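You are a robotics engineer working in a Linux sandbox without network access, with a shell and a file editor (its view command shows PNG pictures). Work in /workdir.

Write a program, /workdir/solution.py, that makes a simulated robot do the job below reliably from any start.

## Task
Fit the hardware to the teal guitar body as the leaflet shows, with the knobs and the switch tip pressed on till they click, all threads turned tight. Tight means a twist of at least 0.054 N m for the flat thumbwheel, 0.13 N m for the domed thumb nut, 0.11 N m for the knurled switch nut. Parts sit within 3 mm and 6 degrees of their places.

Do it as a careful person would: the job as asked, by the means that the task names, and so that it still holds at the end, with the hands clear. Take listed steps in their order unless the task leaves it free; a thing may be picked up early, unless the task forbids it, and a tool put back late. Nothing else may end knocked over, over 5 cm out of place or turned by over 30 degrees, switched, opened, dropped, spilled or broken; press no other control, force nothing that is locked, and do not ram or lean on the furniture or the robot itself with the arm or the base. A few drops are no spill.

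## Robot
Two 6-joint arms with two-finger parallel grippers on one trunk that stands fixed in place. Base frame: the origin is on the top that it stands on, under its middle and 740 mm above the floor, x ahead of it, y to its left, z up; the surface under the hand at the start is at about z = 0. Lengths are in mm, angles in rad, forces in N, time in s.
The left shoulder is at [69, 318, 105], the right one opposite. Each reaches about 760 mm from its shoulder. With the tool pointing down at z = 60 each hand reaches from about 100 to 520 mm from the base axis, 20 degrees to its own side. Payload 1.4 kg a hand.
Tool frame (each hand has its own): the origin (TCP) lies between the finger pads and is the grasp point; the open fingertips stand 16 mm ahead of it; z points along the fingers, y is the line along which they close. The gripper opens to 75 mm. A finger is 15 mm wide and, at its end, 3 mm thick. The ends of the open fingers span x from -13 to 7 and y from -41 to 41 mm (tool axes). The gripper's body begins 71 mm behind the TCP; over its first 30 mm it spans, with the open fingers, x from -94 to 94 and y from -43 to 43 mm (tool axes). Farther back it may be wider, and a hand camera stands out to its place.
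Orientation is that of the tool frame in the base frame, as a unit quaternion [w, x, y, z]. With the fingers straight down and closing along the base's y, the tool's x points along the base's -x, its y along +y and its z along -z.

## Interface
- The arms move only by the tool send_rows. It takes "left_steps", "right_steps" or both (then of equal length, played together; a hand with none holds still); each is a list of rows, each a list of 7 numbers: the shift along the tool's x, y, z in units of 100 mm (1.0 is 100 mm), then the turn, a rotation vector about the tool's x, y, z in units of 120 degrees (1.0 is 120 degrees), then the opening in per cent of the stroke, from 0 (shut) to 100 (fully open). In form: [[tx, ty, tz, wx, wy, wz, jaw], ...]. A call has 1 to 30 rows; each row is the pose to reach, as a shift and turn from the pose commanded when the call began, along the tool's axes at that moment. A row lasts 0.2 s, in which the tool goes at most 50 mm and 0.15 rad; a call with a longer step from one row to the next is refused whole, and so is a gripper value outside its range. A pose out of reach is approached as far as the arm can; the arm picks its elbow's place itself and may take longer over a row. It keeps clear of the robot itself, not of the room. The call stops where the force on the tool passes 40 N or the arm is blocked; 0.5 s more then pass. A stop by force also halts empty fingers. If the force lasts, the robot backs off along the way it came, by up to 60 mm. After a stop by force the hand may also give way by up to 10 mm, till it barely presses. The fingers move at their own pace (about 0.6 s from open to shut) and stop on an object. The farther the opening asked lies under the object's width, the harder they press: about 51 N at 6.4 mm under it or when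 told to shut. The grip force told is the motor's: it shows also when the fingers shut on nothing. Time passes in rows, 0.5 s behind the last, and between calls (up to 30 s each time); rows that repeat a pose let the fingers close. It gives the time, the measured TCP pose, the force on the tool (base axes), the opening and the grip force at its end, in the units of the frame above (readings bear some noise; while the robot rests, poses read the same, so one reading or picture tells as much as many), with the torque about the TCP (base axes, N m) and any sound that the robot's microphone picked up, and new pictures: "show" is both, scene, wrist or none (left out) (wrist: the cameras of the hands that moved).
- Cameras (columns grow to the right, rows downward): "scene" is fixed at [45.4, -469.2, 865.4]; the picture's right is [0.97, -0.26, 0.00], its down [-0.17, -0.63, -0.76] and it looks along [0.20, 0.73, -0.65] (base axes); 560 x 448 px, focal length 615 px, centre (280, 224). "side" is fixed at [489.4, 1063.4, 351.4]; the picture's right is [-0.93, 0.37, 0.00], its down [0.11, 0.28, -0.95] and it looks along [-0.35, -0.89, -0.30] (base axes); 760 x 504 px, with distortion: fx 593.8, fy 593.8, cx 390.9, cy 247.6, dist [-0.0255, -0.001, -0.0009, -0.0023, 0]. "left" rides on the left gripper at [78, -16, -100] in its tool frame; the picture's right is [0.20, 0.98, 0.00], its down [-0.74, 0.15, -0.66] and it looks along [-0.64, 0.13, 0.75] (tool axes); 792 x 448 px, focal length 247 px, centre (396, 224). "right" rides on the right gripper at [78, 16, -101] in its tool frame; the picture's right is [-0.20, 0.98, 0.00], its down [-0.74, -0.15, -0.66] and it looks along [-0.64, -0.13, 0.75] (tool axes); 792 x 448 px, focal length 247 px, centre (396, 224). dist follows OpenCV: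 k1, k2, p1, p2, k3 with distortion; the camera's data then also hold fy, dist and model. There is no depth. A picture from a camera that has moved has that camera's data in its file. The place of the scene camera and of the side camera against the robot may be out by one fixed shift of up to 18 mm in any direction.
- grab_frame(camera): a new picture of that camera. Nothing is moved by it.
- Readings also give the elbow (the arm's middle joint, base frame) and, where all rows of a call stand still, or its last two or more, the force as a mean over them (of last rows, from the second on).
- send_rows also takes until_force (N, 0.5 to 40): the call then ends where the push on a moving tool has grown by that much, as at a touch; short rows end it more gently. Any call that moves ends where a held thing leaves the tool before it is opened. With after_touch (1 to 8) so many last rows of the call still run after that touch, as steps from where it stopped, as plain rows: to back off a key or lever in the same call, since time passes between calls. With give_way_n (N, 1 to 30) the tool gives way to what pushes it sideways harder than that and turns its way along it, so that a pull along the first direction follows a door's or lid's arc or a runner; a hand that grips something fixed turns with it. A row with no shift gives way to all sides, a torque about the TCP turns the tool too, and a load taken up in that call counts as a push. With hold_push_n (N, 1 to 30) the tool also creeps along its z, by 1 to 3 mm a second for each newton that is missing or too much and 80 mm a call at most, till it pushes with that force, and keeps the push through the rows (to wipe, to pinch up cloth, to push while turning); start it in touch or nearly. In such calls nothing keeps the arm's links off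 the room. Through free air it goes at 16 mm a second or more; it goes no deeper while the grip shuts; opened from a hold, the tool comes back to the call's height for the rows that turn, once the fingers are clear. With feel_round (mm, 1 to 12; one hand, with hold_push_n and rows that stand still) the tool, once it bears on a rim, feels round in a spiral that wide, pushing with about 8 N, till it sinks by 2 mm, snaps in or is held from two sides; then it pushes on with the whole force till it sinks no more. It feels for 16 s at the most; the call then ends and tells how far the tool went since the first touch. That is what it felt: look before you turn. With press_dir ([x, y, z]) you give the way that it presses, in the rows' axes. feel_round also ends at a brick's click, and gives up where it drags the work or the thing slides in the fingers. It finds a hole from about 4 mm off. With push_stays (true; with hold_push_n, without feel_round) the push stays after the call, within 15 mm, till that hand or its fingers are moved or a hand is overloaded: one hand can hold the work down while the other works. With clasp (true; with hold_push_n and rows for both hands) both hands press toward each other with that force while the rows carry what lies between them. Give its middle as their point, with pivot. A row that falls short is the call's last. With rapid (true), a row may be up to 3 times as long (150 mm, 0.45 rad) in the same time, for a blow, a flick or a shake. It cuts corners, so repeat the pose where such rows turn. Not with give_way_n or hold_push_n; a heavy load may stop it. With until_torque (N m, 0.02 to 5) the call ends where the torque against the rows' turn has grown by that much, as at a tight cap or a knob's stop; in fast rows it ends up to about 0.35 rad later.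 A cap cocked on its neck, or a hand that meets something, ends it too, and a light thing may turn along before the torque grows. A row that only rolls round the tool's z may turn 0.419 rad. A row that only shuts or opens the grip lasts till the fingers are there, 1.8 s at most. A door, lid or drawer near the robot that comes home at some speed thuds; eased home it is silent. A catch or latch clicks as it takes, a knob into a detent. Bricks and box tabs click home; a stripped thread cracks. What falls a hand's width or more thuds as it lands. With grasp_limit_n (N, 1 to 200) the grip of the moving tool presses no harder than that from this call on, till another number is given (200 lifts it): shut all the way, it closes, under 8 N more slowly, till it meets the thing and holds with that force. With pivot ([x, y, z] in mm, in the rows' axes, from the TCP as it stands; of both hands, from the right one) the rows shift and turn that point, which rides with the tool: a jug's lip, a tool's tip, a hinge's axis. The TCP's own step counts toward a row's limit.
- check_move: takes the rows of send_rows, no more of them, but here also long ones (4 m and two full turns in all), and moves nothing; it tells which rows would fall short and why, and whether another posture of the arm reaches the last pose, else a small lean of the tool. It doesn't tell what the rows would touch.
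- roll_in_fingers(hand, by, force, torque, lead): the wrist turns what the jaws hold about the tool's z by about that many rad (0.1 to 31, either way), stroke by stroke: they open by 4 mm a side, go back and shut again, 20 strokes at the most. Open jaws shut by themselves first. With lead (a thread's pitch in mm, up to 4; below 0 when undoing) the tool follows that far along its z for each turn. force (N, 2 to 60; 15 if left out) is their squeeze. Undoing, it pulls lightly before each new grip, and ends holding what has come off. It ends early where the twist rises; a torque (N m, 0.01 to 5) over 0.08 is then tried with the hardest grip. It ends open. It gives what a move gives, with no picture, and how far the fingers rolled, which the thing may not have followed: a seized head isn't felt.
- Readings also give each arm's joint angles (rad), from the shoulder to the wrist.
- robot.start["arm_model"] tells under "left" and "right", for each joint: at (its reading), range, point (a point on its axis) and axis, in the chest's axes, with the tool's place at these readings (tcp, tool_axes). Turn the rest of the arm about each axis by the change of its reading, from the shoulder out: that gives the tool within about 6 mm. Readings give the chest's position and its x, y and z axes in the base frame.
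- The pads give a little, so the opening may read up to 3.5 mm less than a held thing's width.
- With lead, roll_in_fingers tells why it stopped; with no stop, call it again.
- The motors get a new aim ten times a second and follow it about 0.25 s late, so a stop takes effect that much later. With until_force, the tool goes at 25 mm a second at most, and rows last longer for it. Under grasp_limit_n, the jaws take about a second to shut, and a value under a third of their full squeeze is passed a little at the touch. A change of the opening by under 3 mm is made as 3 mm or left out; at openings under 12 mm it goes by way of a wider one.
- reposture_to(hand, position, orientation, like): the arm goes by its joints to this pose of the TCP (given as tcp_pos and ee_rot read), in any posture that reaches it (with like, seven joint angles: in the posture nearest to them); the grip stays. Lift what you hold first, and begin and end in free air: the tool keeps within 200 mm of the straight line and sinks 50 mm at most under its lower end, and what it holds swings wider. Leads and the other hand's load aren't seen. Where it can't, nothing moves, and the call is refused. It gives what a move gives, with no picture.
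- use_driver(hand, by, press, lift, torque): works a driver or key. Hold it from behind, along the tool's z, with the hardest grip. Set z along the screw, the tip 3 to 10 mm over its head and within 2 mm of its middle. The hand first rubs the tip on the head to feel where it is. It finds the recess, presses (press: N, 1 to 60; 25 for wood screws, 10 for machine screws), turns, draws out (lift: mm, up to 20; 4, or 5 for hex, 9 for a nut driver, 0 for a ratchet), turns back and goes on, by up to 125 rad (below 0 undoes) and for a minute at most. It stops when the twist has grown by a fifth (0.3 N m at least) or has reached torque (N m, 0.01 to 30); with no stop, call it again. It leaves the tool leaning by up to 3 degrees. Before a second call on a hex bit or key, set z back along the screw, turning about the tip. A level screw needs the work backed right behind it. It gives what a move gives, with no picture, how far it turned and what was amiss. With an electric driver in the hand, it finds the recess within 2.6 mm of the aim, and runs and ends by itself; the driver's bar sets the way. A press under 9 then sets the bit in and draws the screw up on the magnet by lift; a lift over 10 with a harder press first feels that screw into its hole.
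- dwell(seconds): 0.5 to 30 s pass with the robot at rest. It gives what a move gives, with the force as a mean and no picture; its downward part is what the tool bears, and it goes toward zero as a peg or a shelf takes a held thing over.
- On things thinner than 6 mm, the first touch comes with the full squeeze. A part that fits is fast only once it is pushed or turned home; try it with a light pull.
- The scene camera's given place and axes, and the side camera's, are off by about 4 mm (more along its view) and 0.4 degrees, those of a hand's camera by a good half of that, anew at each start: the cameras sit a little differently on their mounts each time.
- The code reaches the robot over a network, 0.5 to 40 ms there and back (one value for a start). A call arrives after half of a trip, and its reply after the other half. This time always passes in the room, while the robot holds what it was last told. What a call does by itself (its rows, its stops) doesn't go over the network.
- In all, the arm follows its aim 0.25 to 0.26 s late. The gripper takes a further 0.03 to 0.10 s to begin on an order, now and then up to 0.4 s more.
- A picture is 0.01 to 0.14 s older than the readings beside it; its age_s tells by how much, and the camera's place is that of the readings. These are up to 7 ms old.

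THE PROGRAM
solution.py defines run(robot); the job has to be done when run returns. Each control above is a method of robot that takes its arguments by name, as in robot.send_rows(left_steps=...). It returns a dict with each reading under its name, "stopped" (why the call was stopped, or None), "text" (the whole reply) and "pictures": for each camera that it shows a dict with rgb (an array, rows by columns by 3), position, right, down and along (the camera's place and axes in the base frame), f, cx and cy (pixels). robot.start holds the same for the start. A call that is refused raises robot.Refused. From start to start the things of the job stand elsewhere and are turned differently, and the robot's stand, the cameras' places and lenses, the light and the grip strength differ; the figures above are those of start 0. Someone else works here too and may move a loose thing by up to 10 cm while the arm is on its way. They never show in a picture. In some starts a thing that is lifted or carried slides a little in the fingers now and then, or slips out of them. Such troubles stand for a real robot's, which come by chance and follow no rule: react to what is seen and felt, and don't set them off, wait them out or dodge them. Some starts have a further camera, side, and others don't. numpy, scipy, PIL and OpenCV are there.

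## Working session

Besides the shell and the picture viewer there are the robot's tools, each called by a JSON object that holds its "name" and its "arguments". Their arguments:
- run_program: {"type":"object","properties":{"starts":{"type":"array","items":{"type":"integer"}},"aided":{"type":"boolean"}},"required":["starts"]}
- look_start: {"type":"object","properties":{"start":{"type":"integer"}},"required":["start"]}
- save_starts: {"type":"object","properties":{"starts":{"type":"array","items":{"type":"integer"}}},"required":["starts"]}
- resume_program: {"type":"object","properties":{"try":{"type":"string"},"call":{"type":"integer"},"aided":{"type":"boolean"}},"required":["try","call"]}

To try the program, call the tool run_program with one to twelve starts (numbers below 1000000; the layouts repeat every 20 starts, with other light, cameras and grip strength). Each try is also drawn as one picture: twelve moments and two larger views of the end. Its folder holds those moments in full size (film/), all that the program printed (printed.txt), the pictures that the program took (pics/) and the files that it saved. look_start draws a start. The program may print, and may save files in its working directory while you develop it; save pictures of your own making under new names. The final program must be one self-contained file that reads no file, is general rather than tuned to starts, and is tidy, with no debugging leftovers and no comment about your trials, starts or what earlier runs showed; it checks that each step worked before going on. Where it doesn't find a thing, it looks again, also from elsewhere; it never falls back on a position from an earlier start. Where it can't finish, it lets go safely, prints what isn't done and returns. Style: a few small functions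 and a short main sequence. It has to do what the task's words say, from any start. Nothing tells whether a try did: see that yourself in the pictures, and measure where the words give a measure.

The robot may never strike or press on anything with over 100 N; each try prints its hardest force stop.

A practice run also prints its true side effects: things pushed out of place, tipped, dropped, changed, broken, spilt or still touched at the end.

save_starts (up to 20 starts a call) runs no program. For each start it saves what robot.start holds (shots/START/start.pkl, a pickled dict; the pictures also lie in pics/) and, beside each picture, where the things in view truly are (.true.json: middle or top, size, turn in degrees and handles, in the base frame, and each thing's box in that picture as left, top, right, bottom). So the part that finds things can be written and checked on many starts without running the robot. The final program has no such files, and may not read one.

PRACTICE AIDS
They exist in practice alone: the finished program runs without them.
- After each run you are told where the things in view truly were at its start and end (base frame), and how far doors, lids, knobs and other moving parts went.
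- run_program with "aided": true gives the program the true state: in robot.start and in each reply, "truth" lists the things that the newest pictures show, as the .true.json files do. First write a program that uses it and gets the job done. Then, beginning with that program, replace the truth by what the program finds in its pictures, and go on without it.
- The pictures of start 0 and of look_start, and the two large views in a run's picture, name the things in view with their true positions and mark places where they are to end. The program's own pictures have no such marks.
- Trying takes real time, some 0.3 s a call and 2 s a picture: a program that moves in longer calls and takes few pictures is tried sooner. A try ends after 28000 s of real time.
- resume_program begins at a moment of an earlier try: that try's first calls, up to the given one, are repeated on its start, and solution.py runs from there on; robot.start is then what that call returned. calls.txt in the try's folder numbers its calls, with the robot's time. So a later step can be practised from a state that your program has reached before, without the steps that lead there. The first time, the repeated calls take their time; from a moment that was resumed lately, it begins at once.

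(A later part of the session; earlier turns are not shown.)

View /tmp/chk/s518.png

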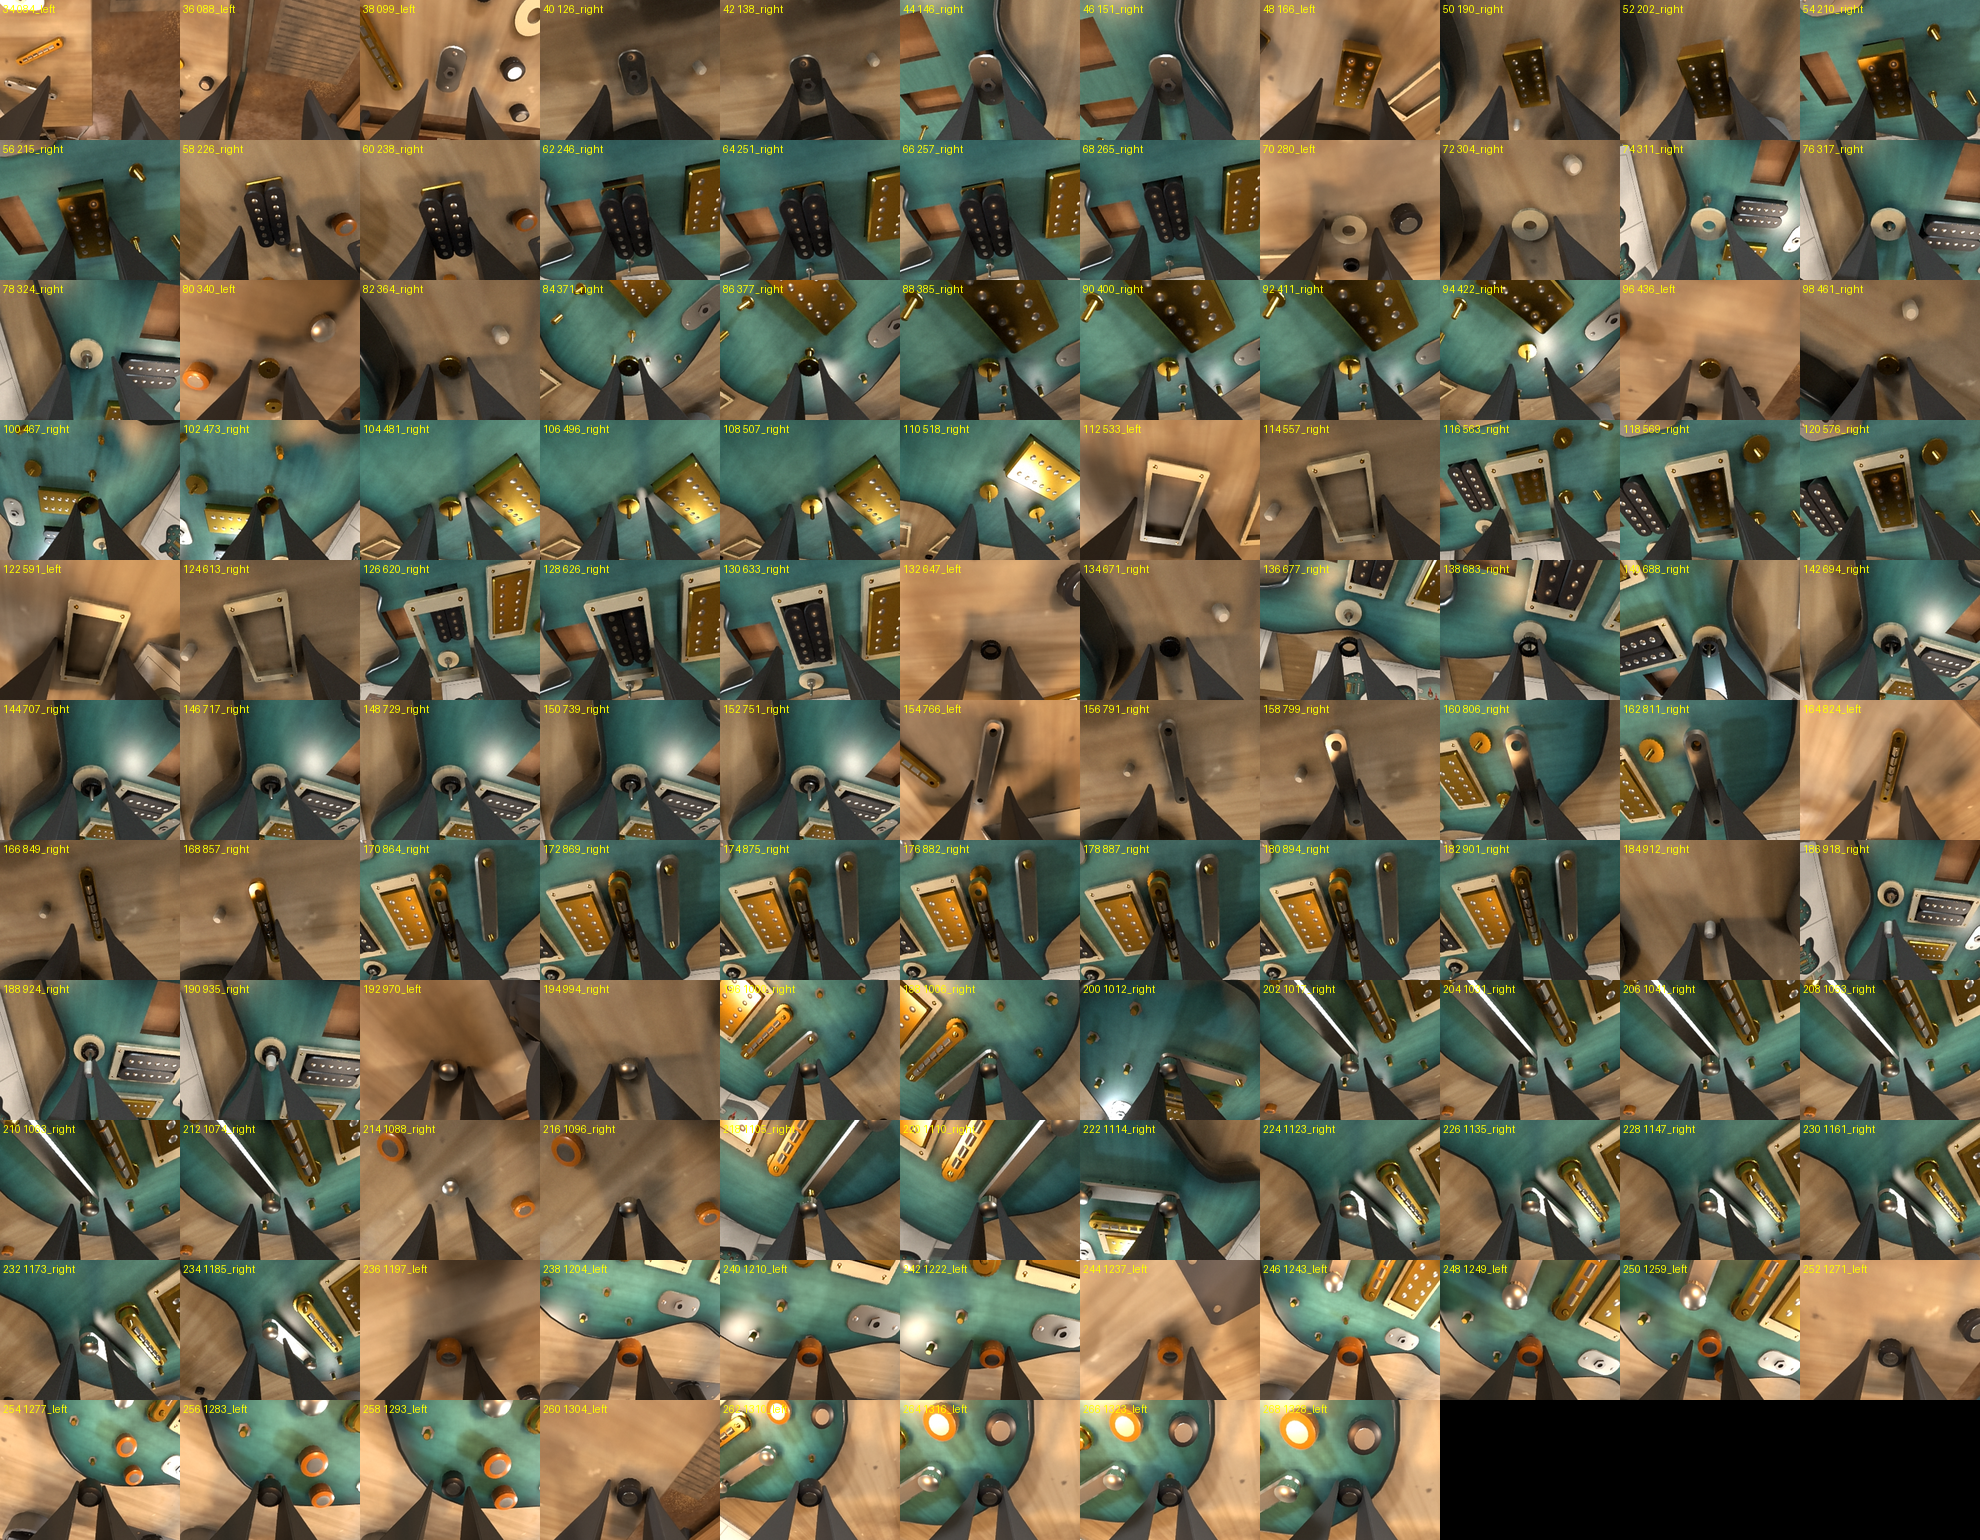

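View /tmp/chk/s519.png

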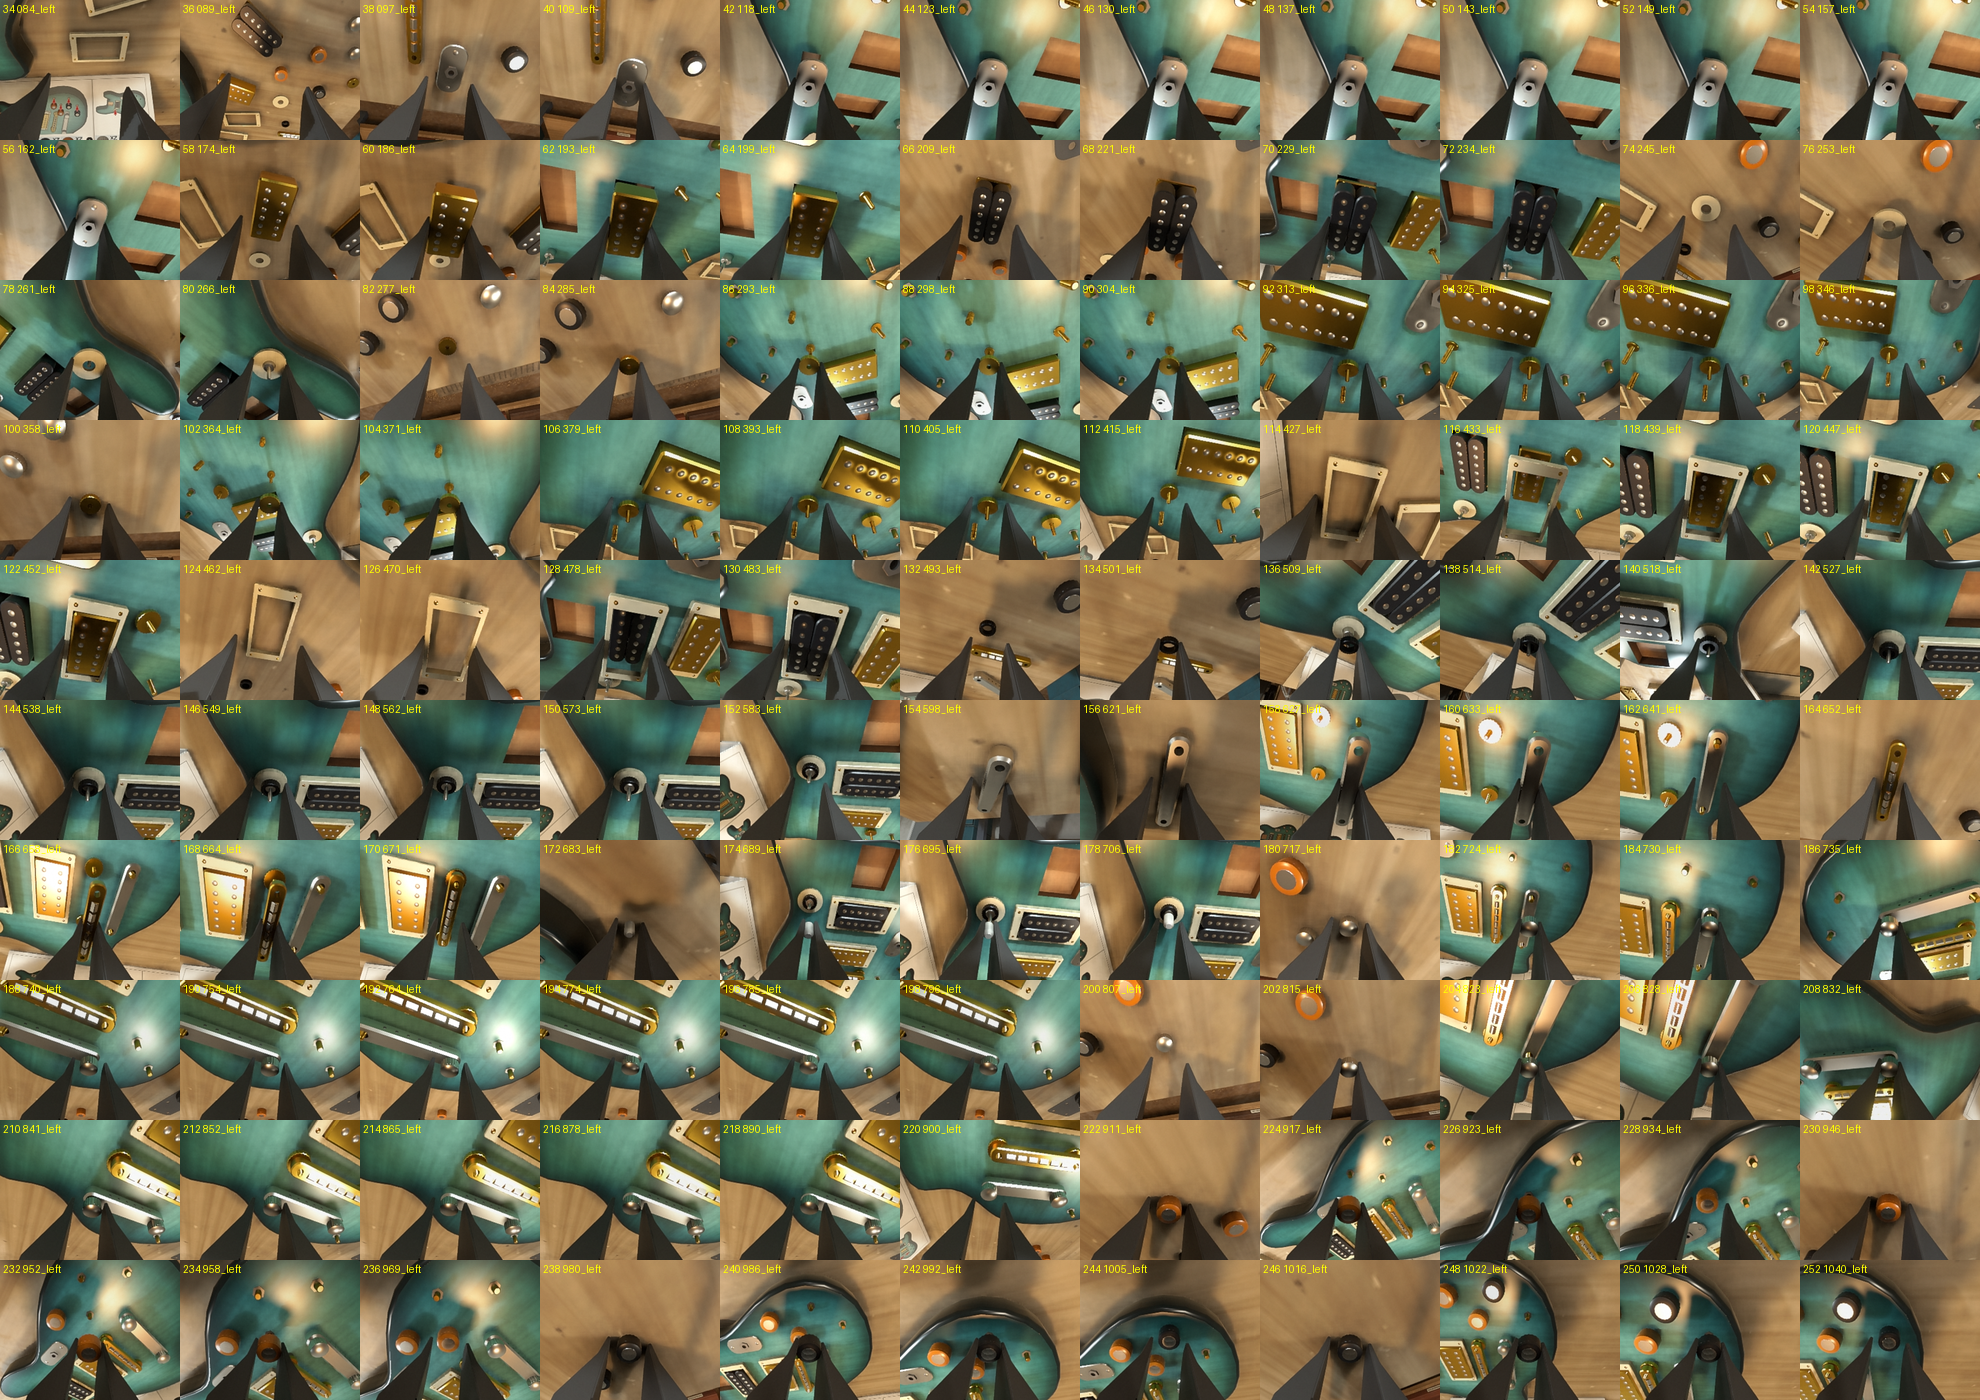

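View /tmp/chk/s560.png

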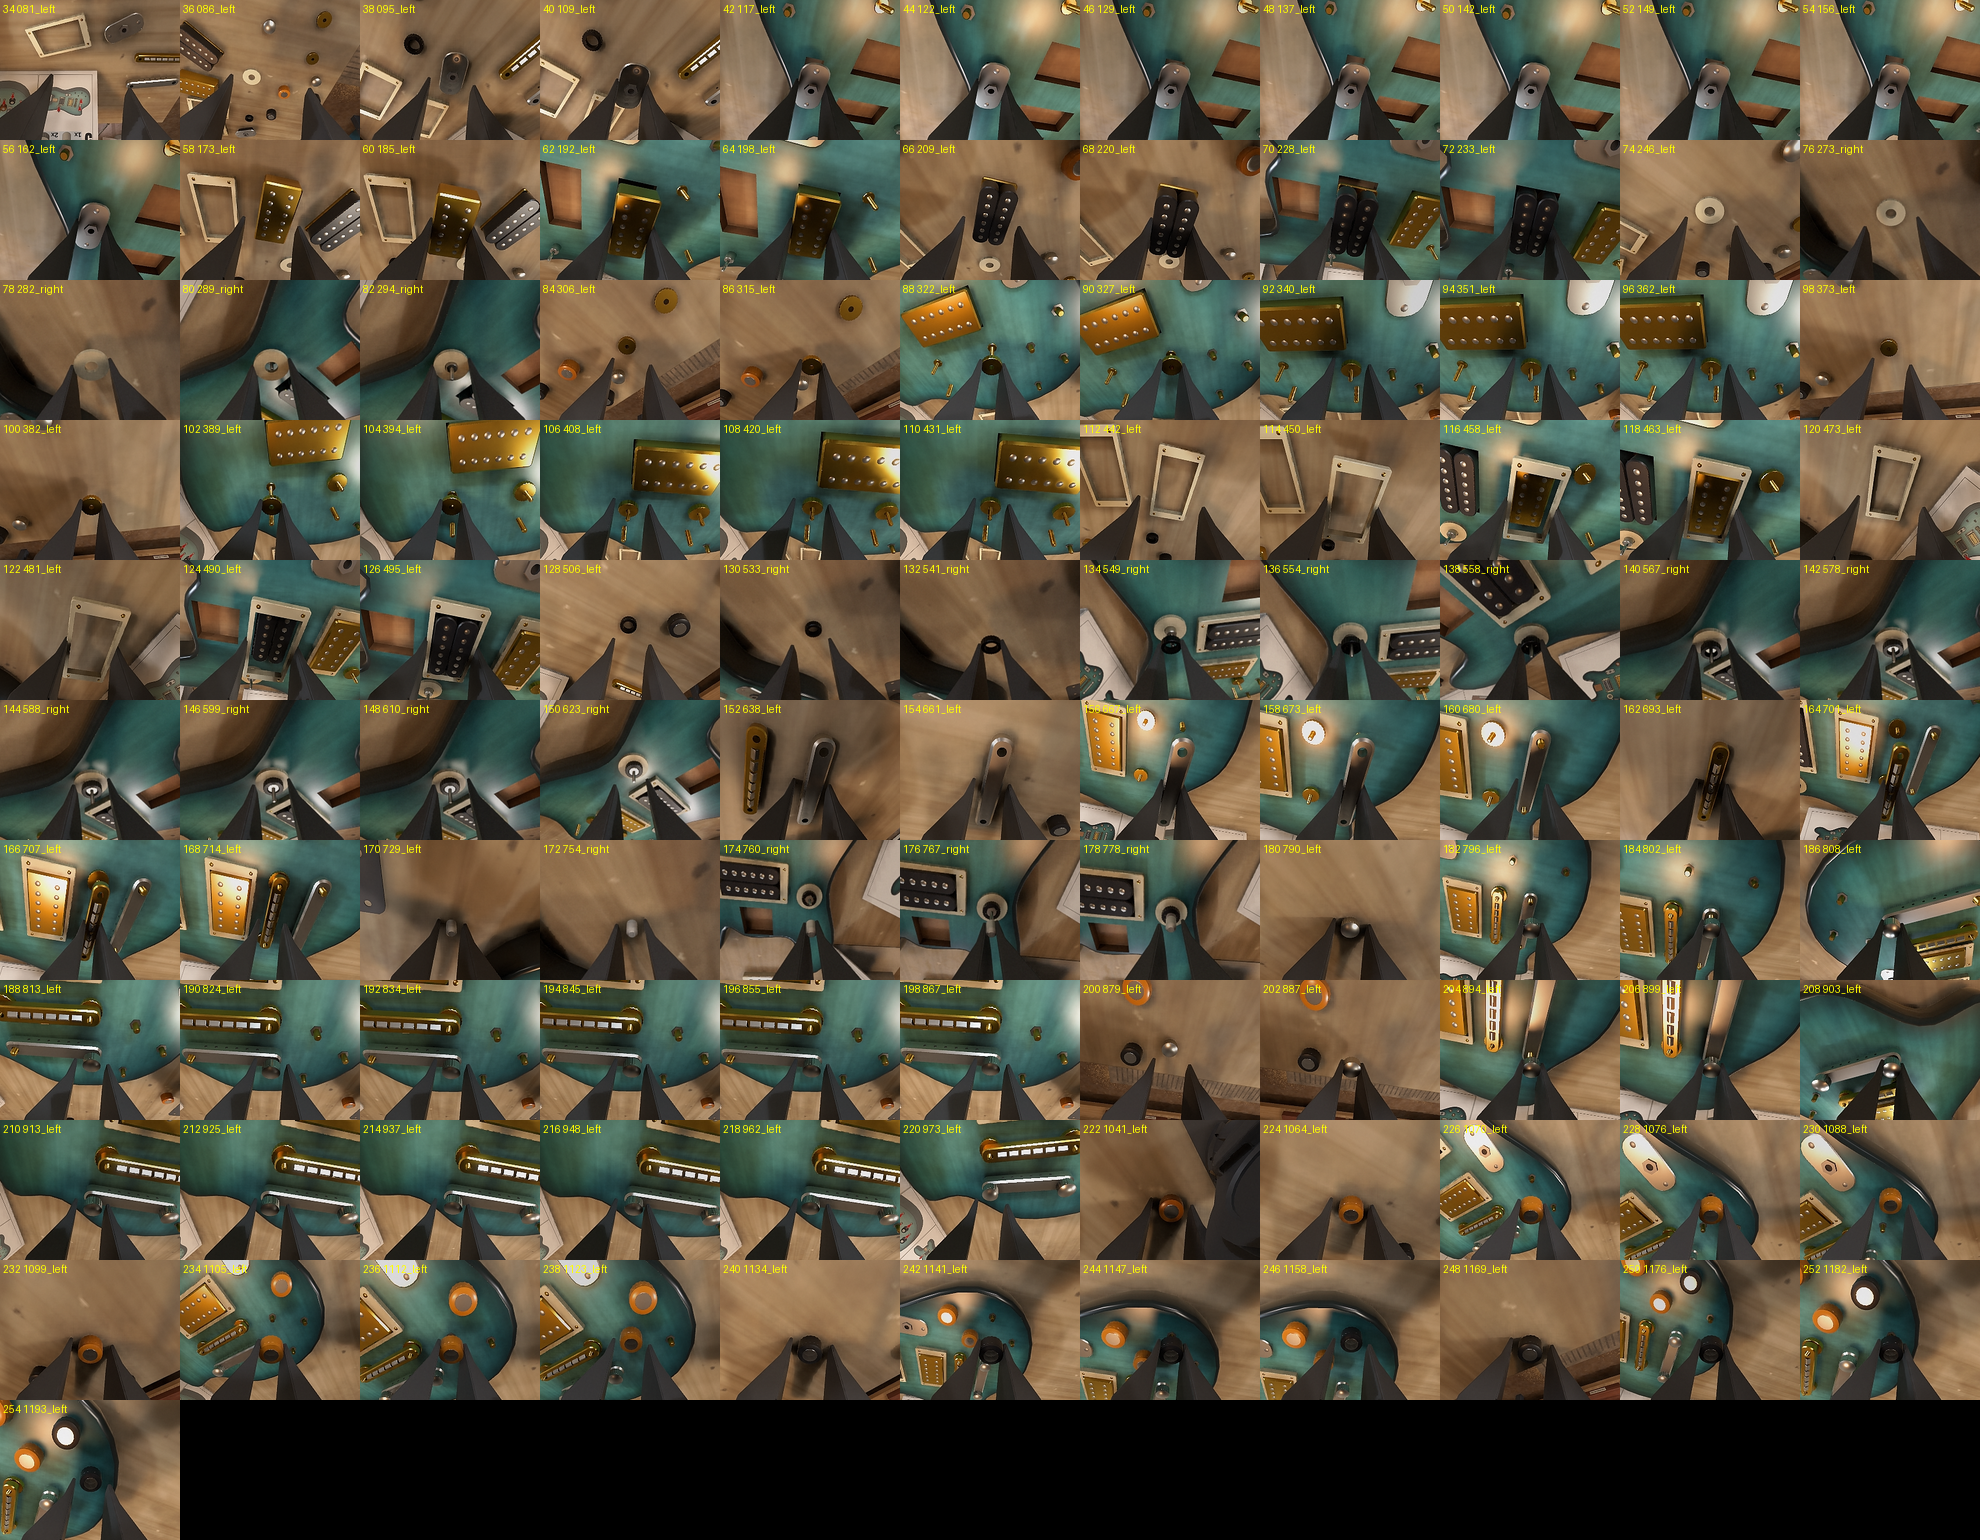

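View /tmp/chk/s563.png

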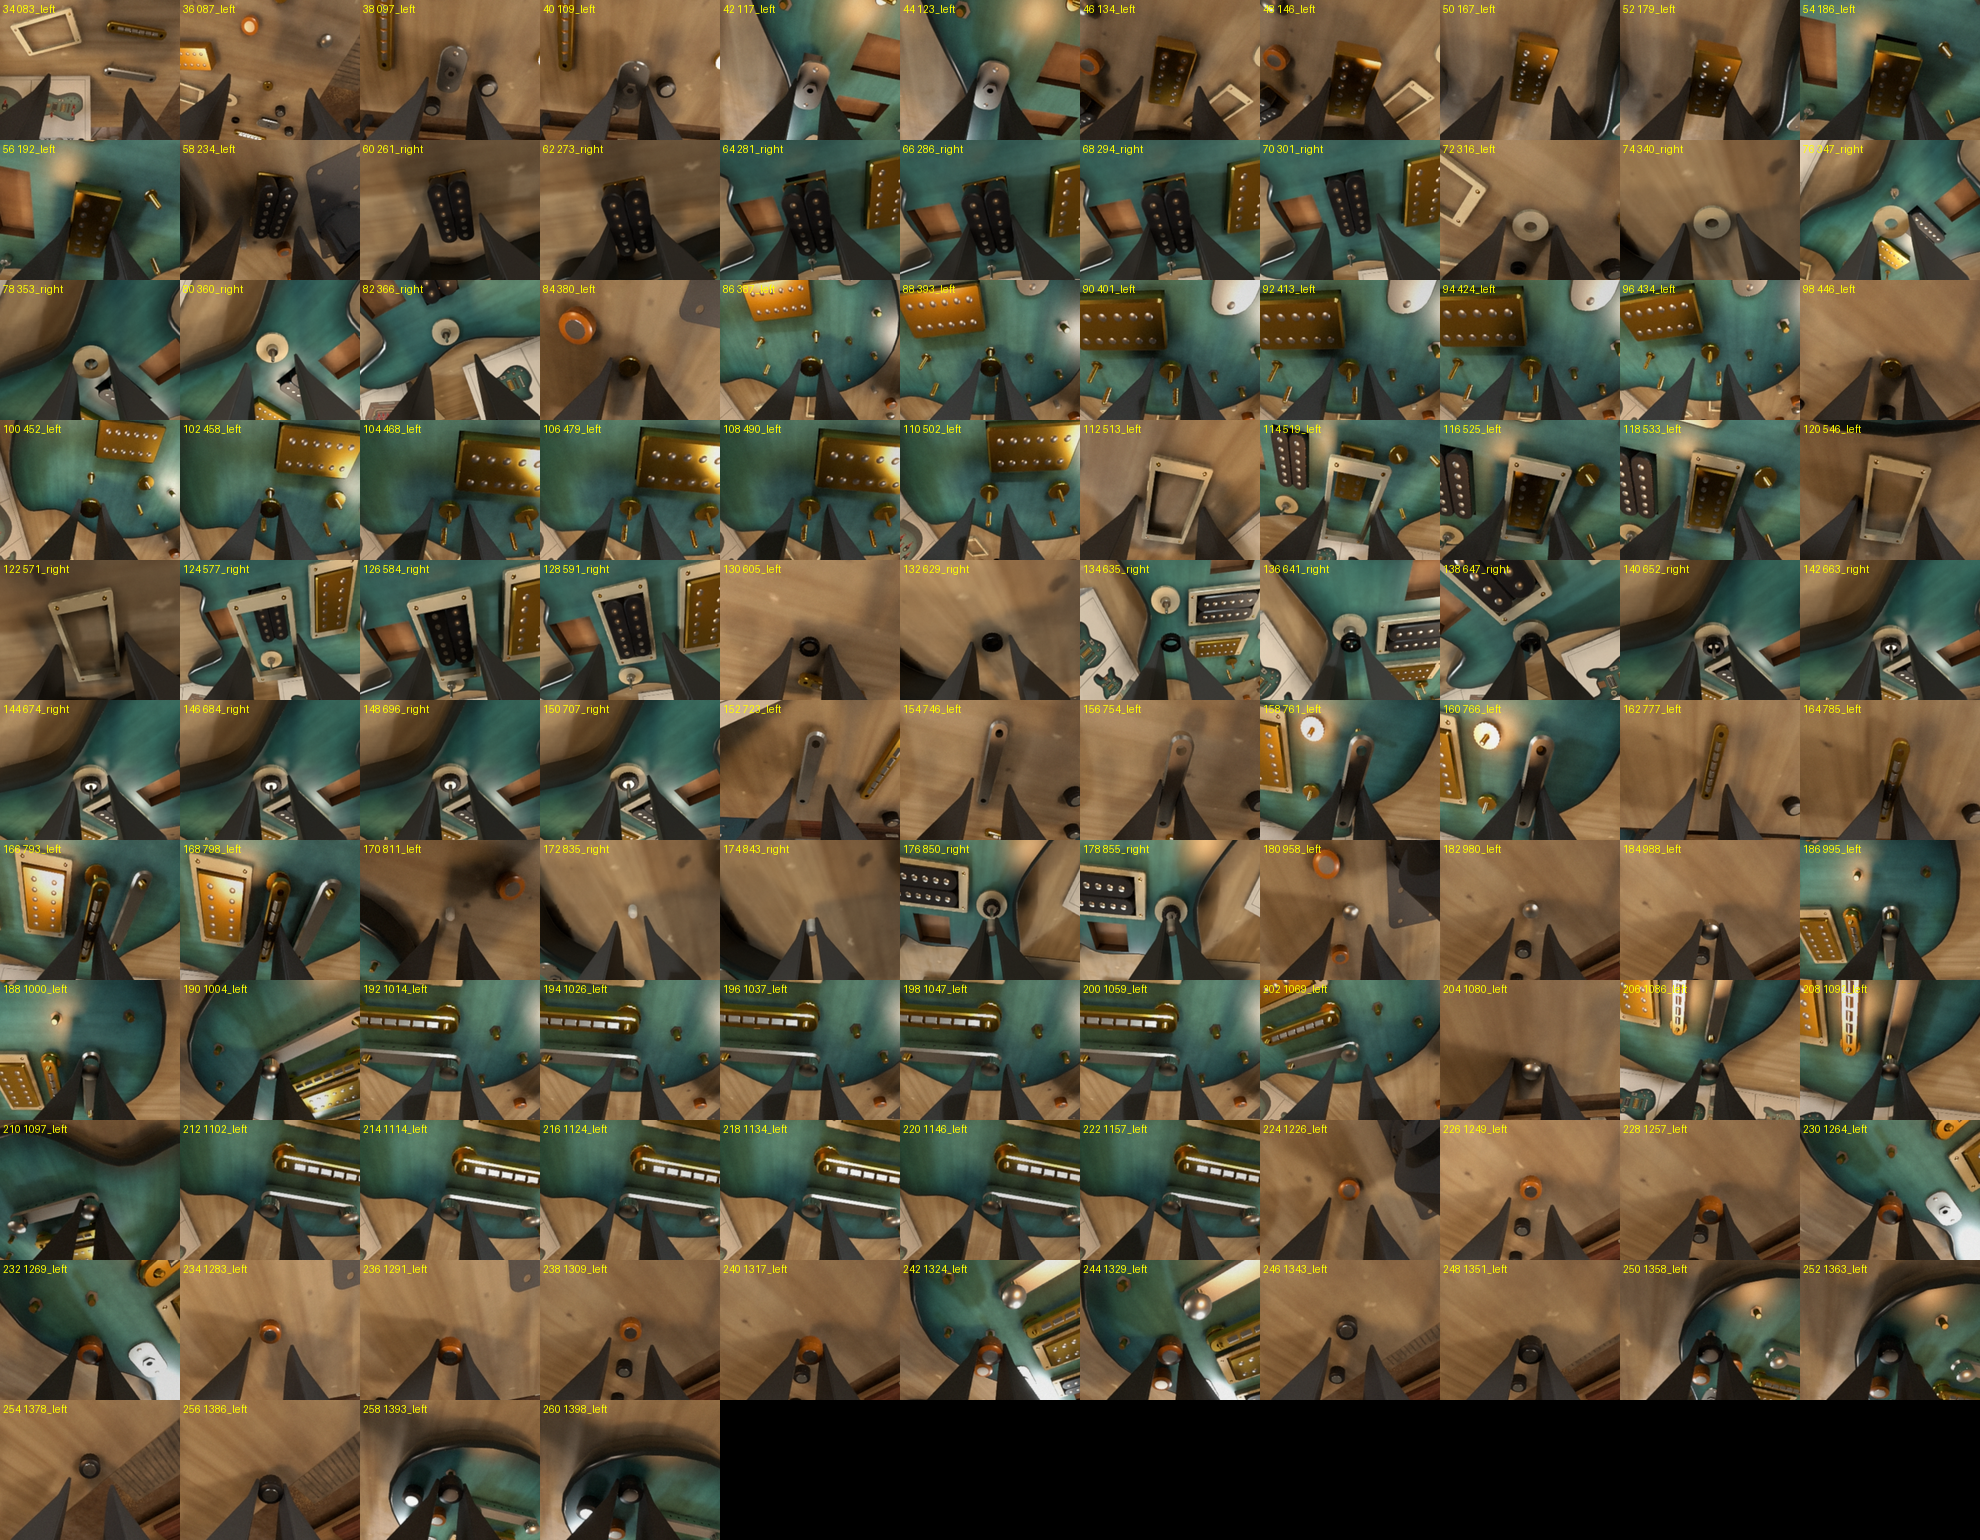

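View /tmp/chk/s573.png

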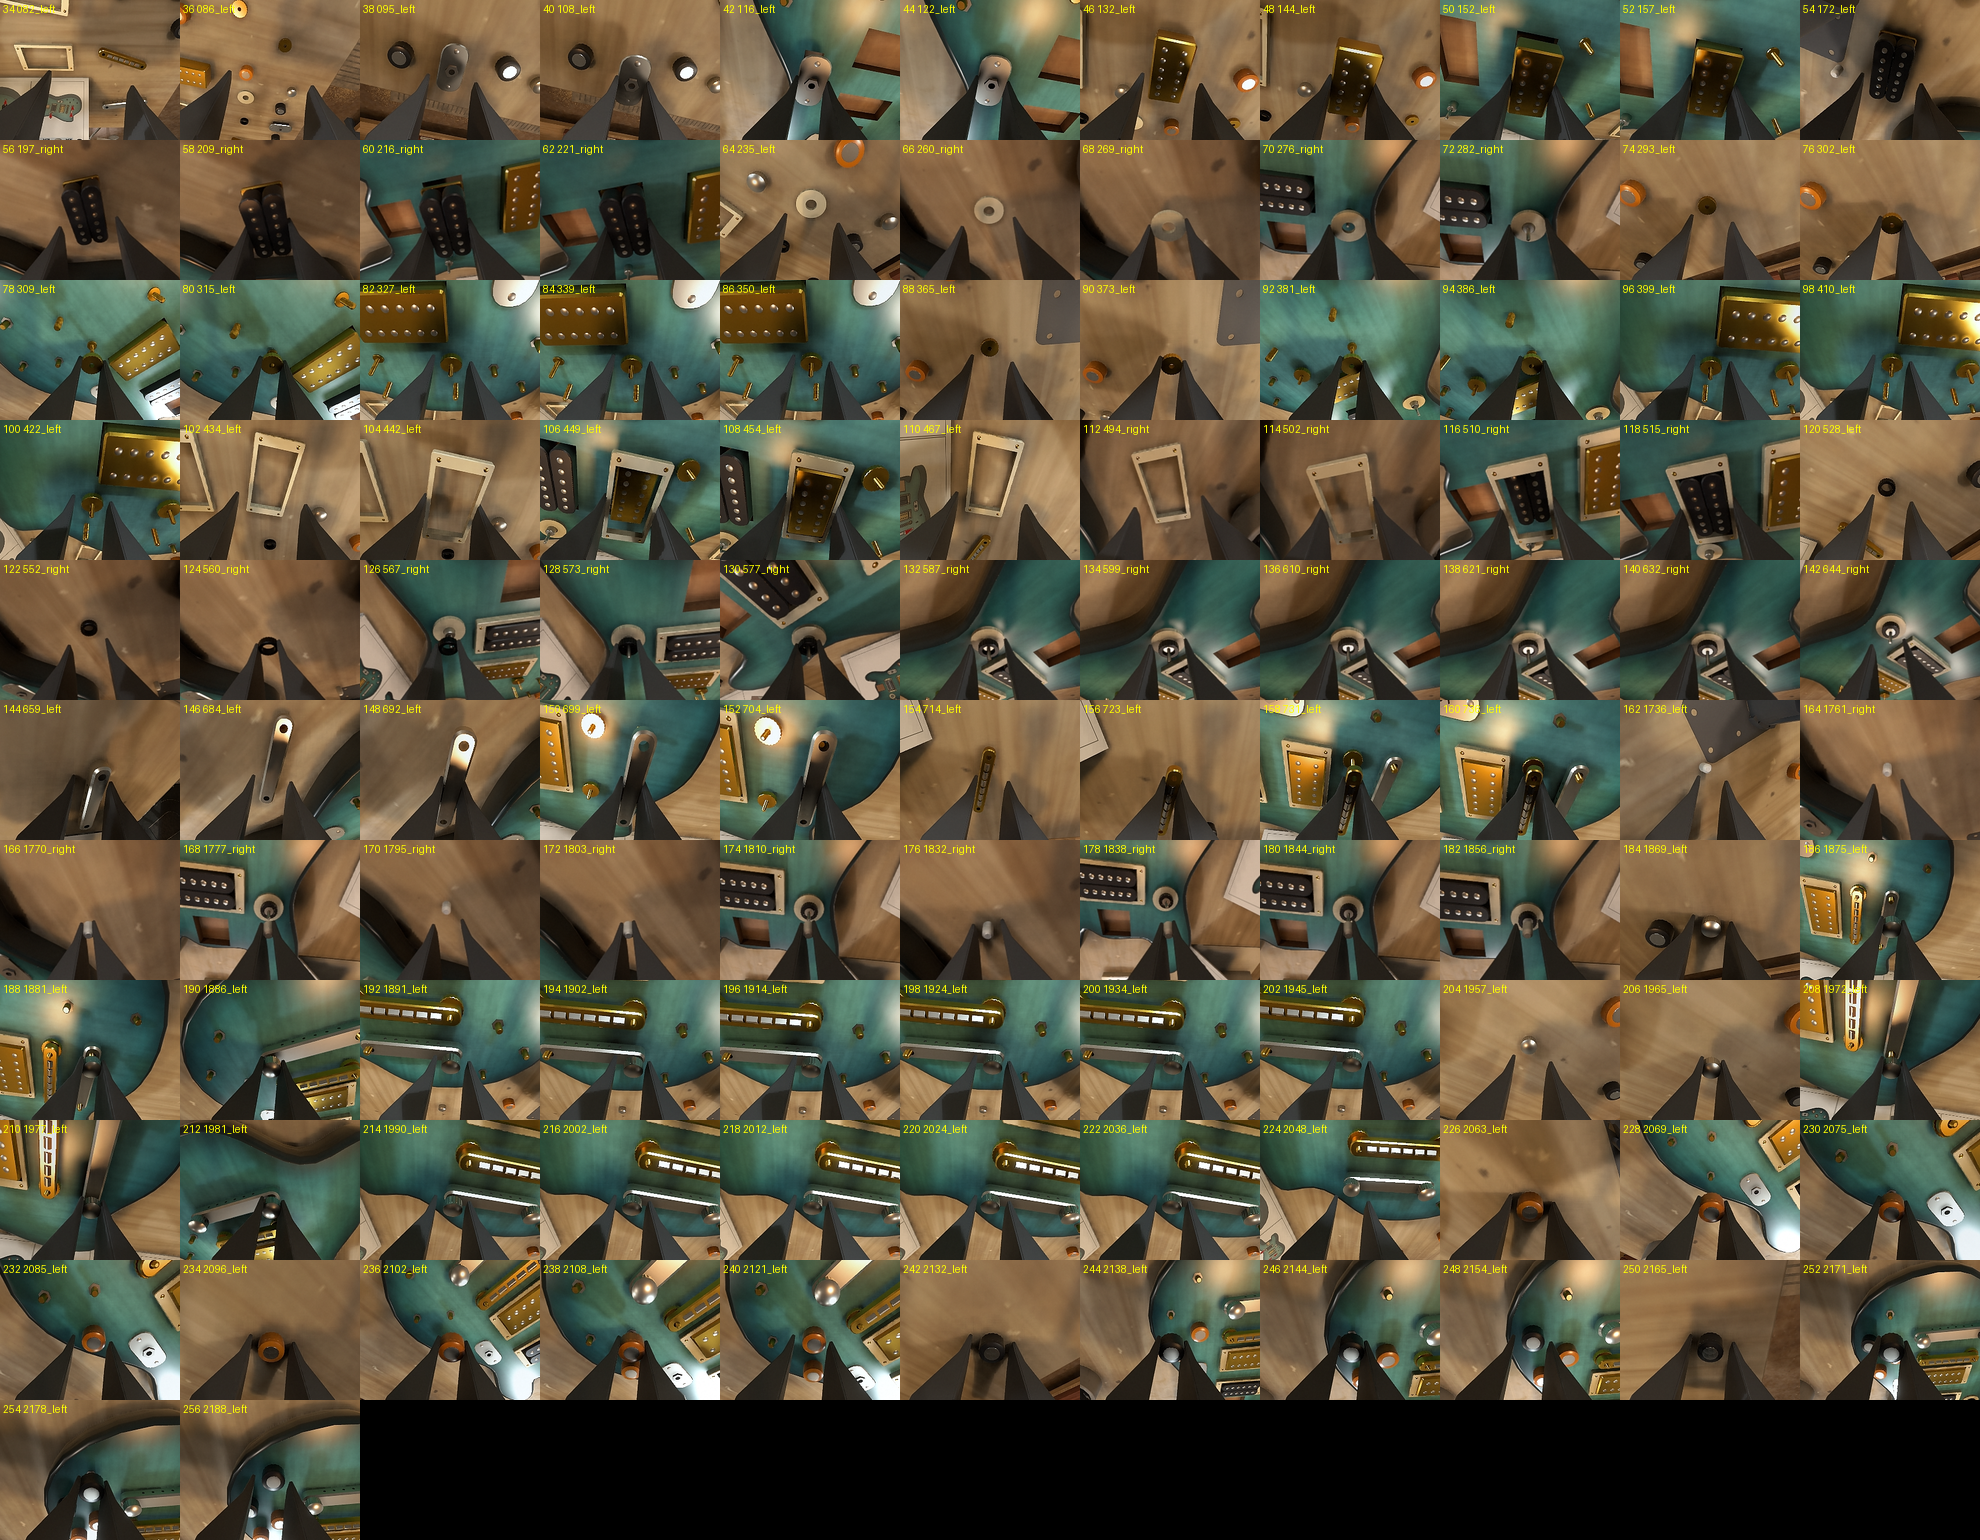

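View /tmp/chk/s567.png

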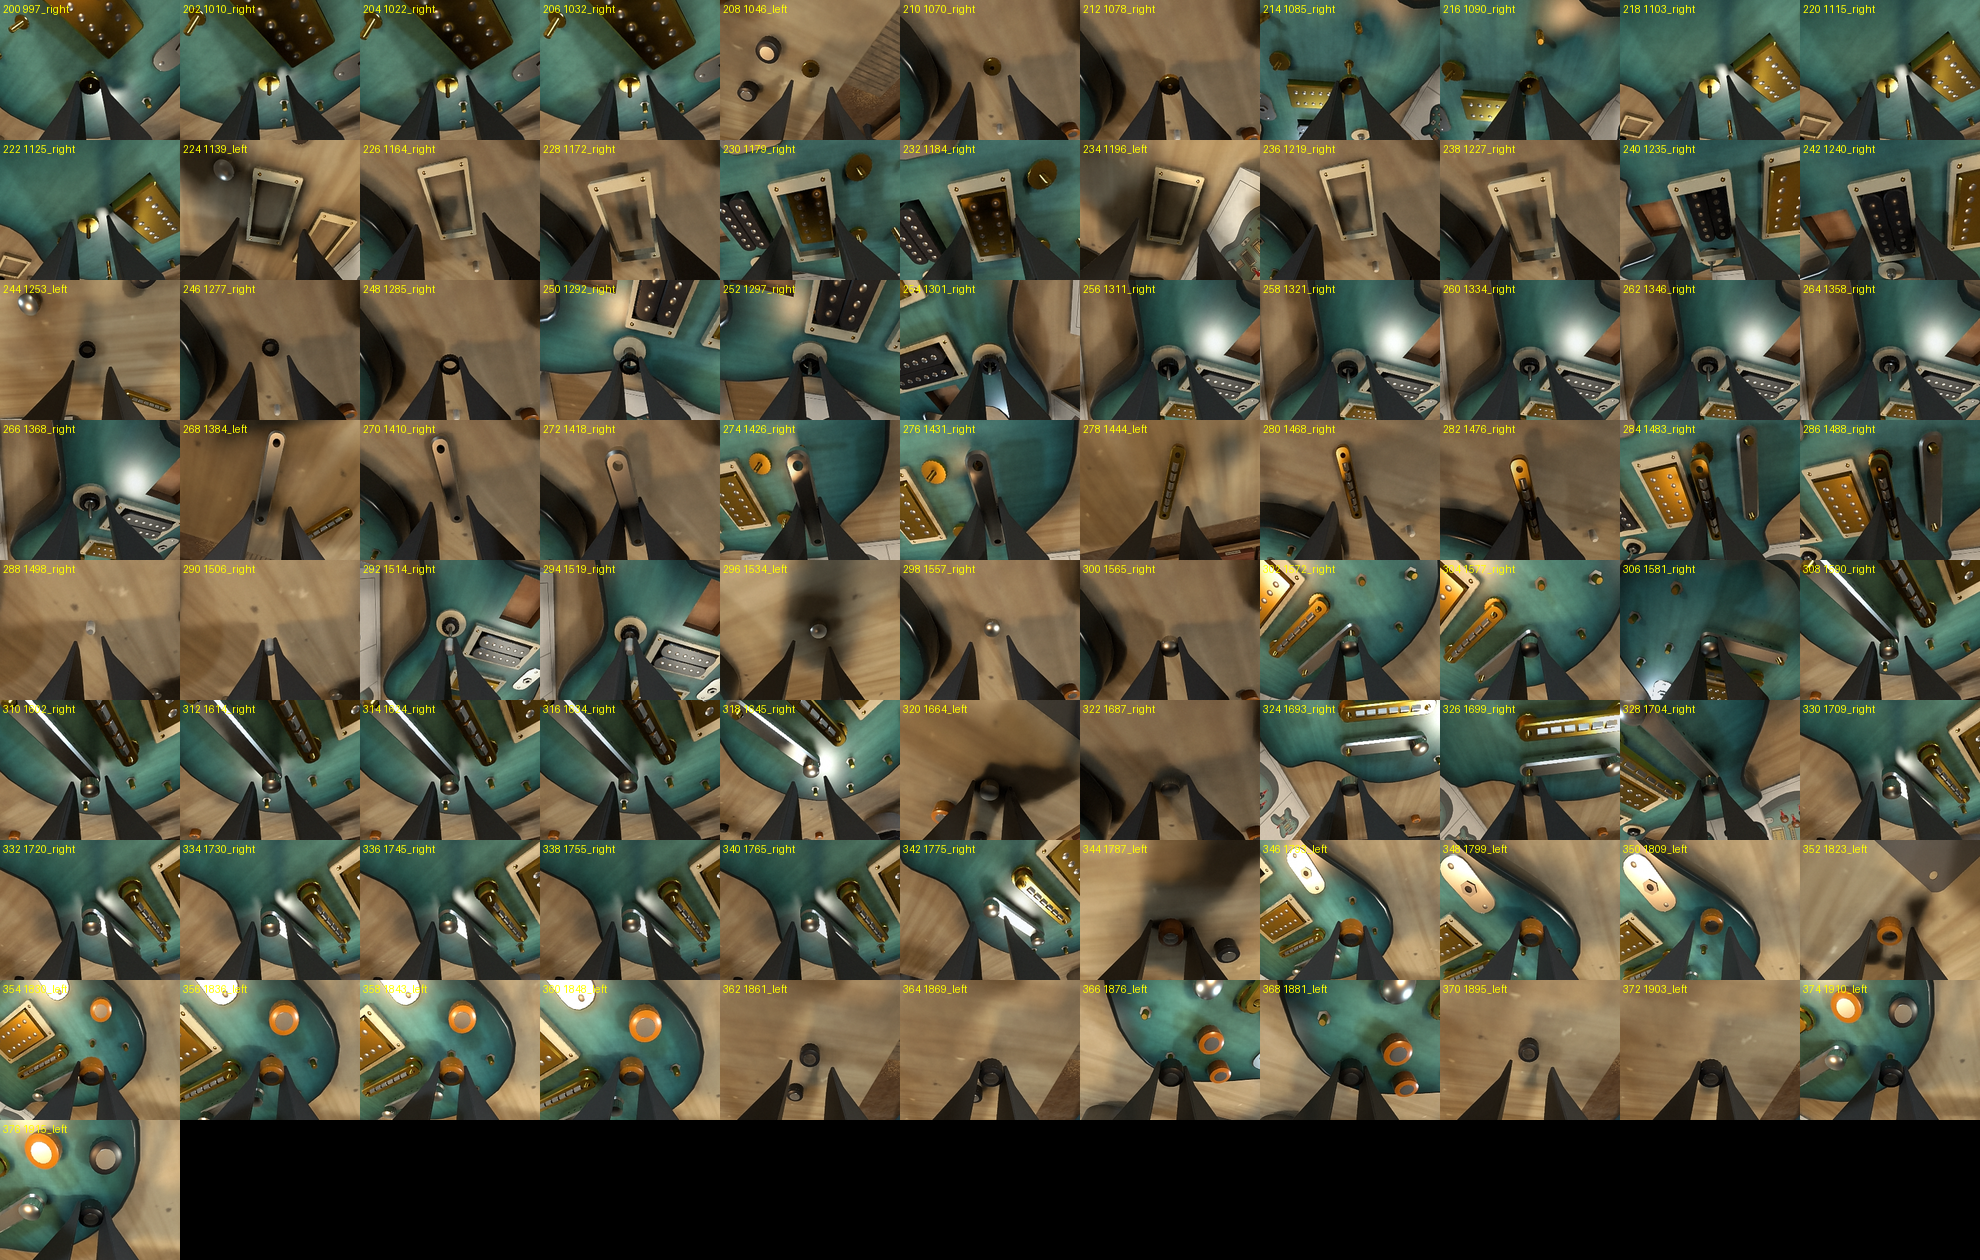

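```bash
cd /workdir; sed -n 1482,1560p solution.py; for r in runs/072_start*; do cmp $r/solution.py solution.py && wc -c < $r/printed.txt; done | tr '\n' ' '
```

```text
def click_on(arm, shoves):
    """Press ever harder, till there is a click."""
    for force in (9, 15, 22, 30, 30):
        if not arm.clicked:
            arm.press(force, 6)
    with contextlib.suppress(Trouble):
        for _ in range(shoves):
            if not arm.clicked:
                arm.move(shift(z=-8) @ arm.hand, step=2)
    arm.press(2, 8)


def press_home(bench, arm, step):
    """Press on the top of a part that stands on its place, with the fingertips."""
    kind = step.kind
    arm.opening = {RING: 40, WASHER: 20}.get(kind, 0)
    under = shift(z=-kind.size[2])
    yaw = placing(bench, arm, step, under @ leant(-SCREW_LEAN))[1]
    arm.go_over(bench.body @ step.pose(0) @ turn(yaw))
    see_body(bench, arm)
    hand = step.pose(step.entry + 3) @ turn(yaw) @ inv(under) @ leant(SCREW_LEAN)
    arm.steer(lambda: bench.body @ hand, lambda: see_body(bench, arm))
    arm.press(8, 9)
    if step.clicks:
        click_on(arm, shoves=3)
    let_go(arm, arm.opening)


def stroke_of(bench, arm, step):
    """The longest clockwise series of hand poses round a nut that an arm can go through."""
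    centre = apply(bench.body, [*step.at, step.seat + 0.3 * step.kind.size[2] + 0.7])
    outward = bearing(centre[:2] - arm.foot)
    poses = [shift(*centre) @ turn(outward - roll) @ leant(SCREW_LEAN) for roll in span(112, 16)]
    runs = itertools.groupby(poses, key=lambda pose: arm.joints_for(pose, 0.025) is not None)
    stroke = max((list(run) for reachable, run in runs if reachable), key=len, default=[])
    if len(stroke) < 4:
        raise Trouble(f'the place of the {step.kind.name} is out of reach')
    return stroke


def screw(bench, arm, step):
    """Run a nut down its thread, stroke by stroke, till it is tight."""
    nut, turned, stops = Part(step.kind, step.pose(step.seat + 2)), 0, 0
    arm.load = None
    while turned < 10 * 360:
        stroke = stroke_of(bench, arm, step)
        here = np.argmin([norm(untwist(inv(pose) @ arm.hand)[3:]) for pose in stroke])
        arm.set_fingers(step.kind.size[1] + 11)
        arm.move(*[shift(z=3) @ pose for pose in stroke[here:0:-1]], stroke[0], rapid=True)
        see_body(bench, arm, [nut])
        stroke = stroke_of(bench, arm, step)
        for _ in range(3):
            off = (inv(stroke[0]) @ arm.hand)[:3, 3]
            if norm(off[:2]) > 10:
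                raise Trouble(f'the fingers have strayed from the {step.kind.name}')
            if (abs(off) < [2.5, 3, 1.3]).all():
                break
            arm.move(stroke[0], step=1.5)
        arm.set_fingers(0)
        if abs(arm.gap + 1.5 - step.kind.size[1]) > 3.5:
            raise Trouble(f'the {step.kind.name} came off')
        before = arm.joints[5]
        arm.move(*stroke[1:], rapid=True, until_torque=1.6 * step.torque + 0.05)
        last = np.degrees(abs(arm.joints[5] - before))
        turned, stops = turned + last, stops + 1 if arm.reply['stopped'] else 0
        if stops > 1 and last < 30:
            return
    raise Trouble(f'the {step.kind.name} does not get tight')


def screw_again(bench, arm, step):
    """Come down round a nut that is on its thread, and screw it tight."""
    arm.opening = step.kind.size[1] + 11
    arm.go_over(stroke_of(bench, arm, step)[0])
    see_body(bench, arm)
    arm.steer(lambda: stroke_of(bench, arm, step)[0], lambda: see_body(bench, arm))
    screw(bench, arm, step)
    let_go(arm, step.kind.size[1] + 9)

0 0 0 0 0 0 0 0 0 0 
```

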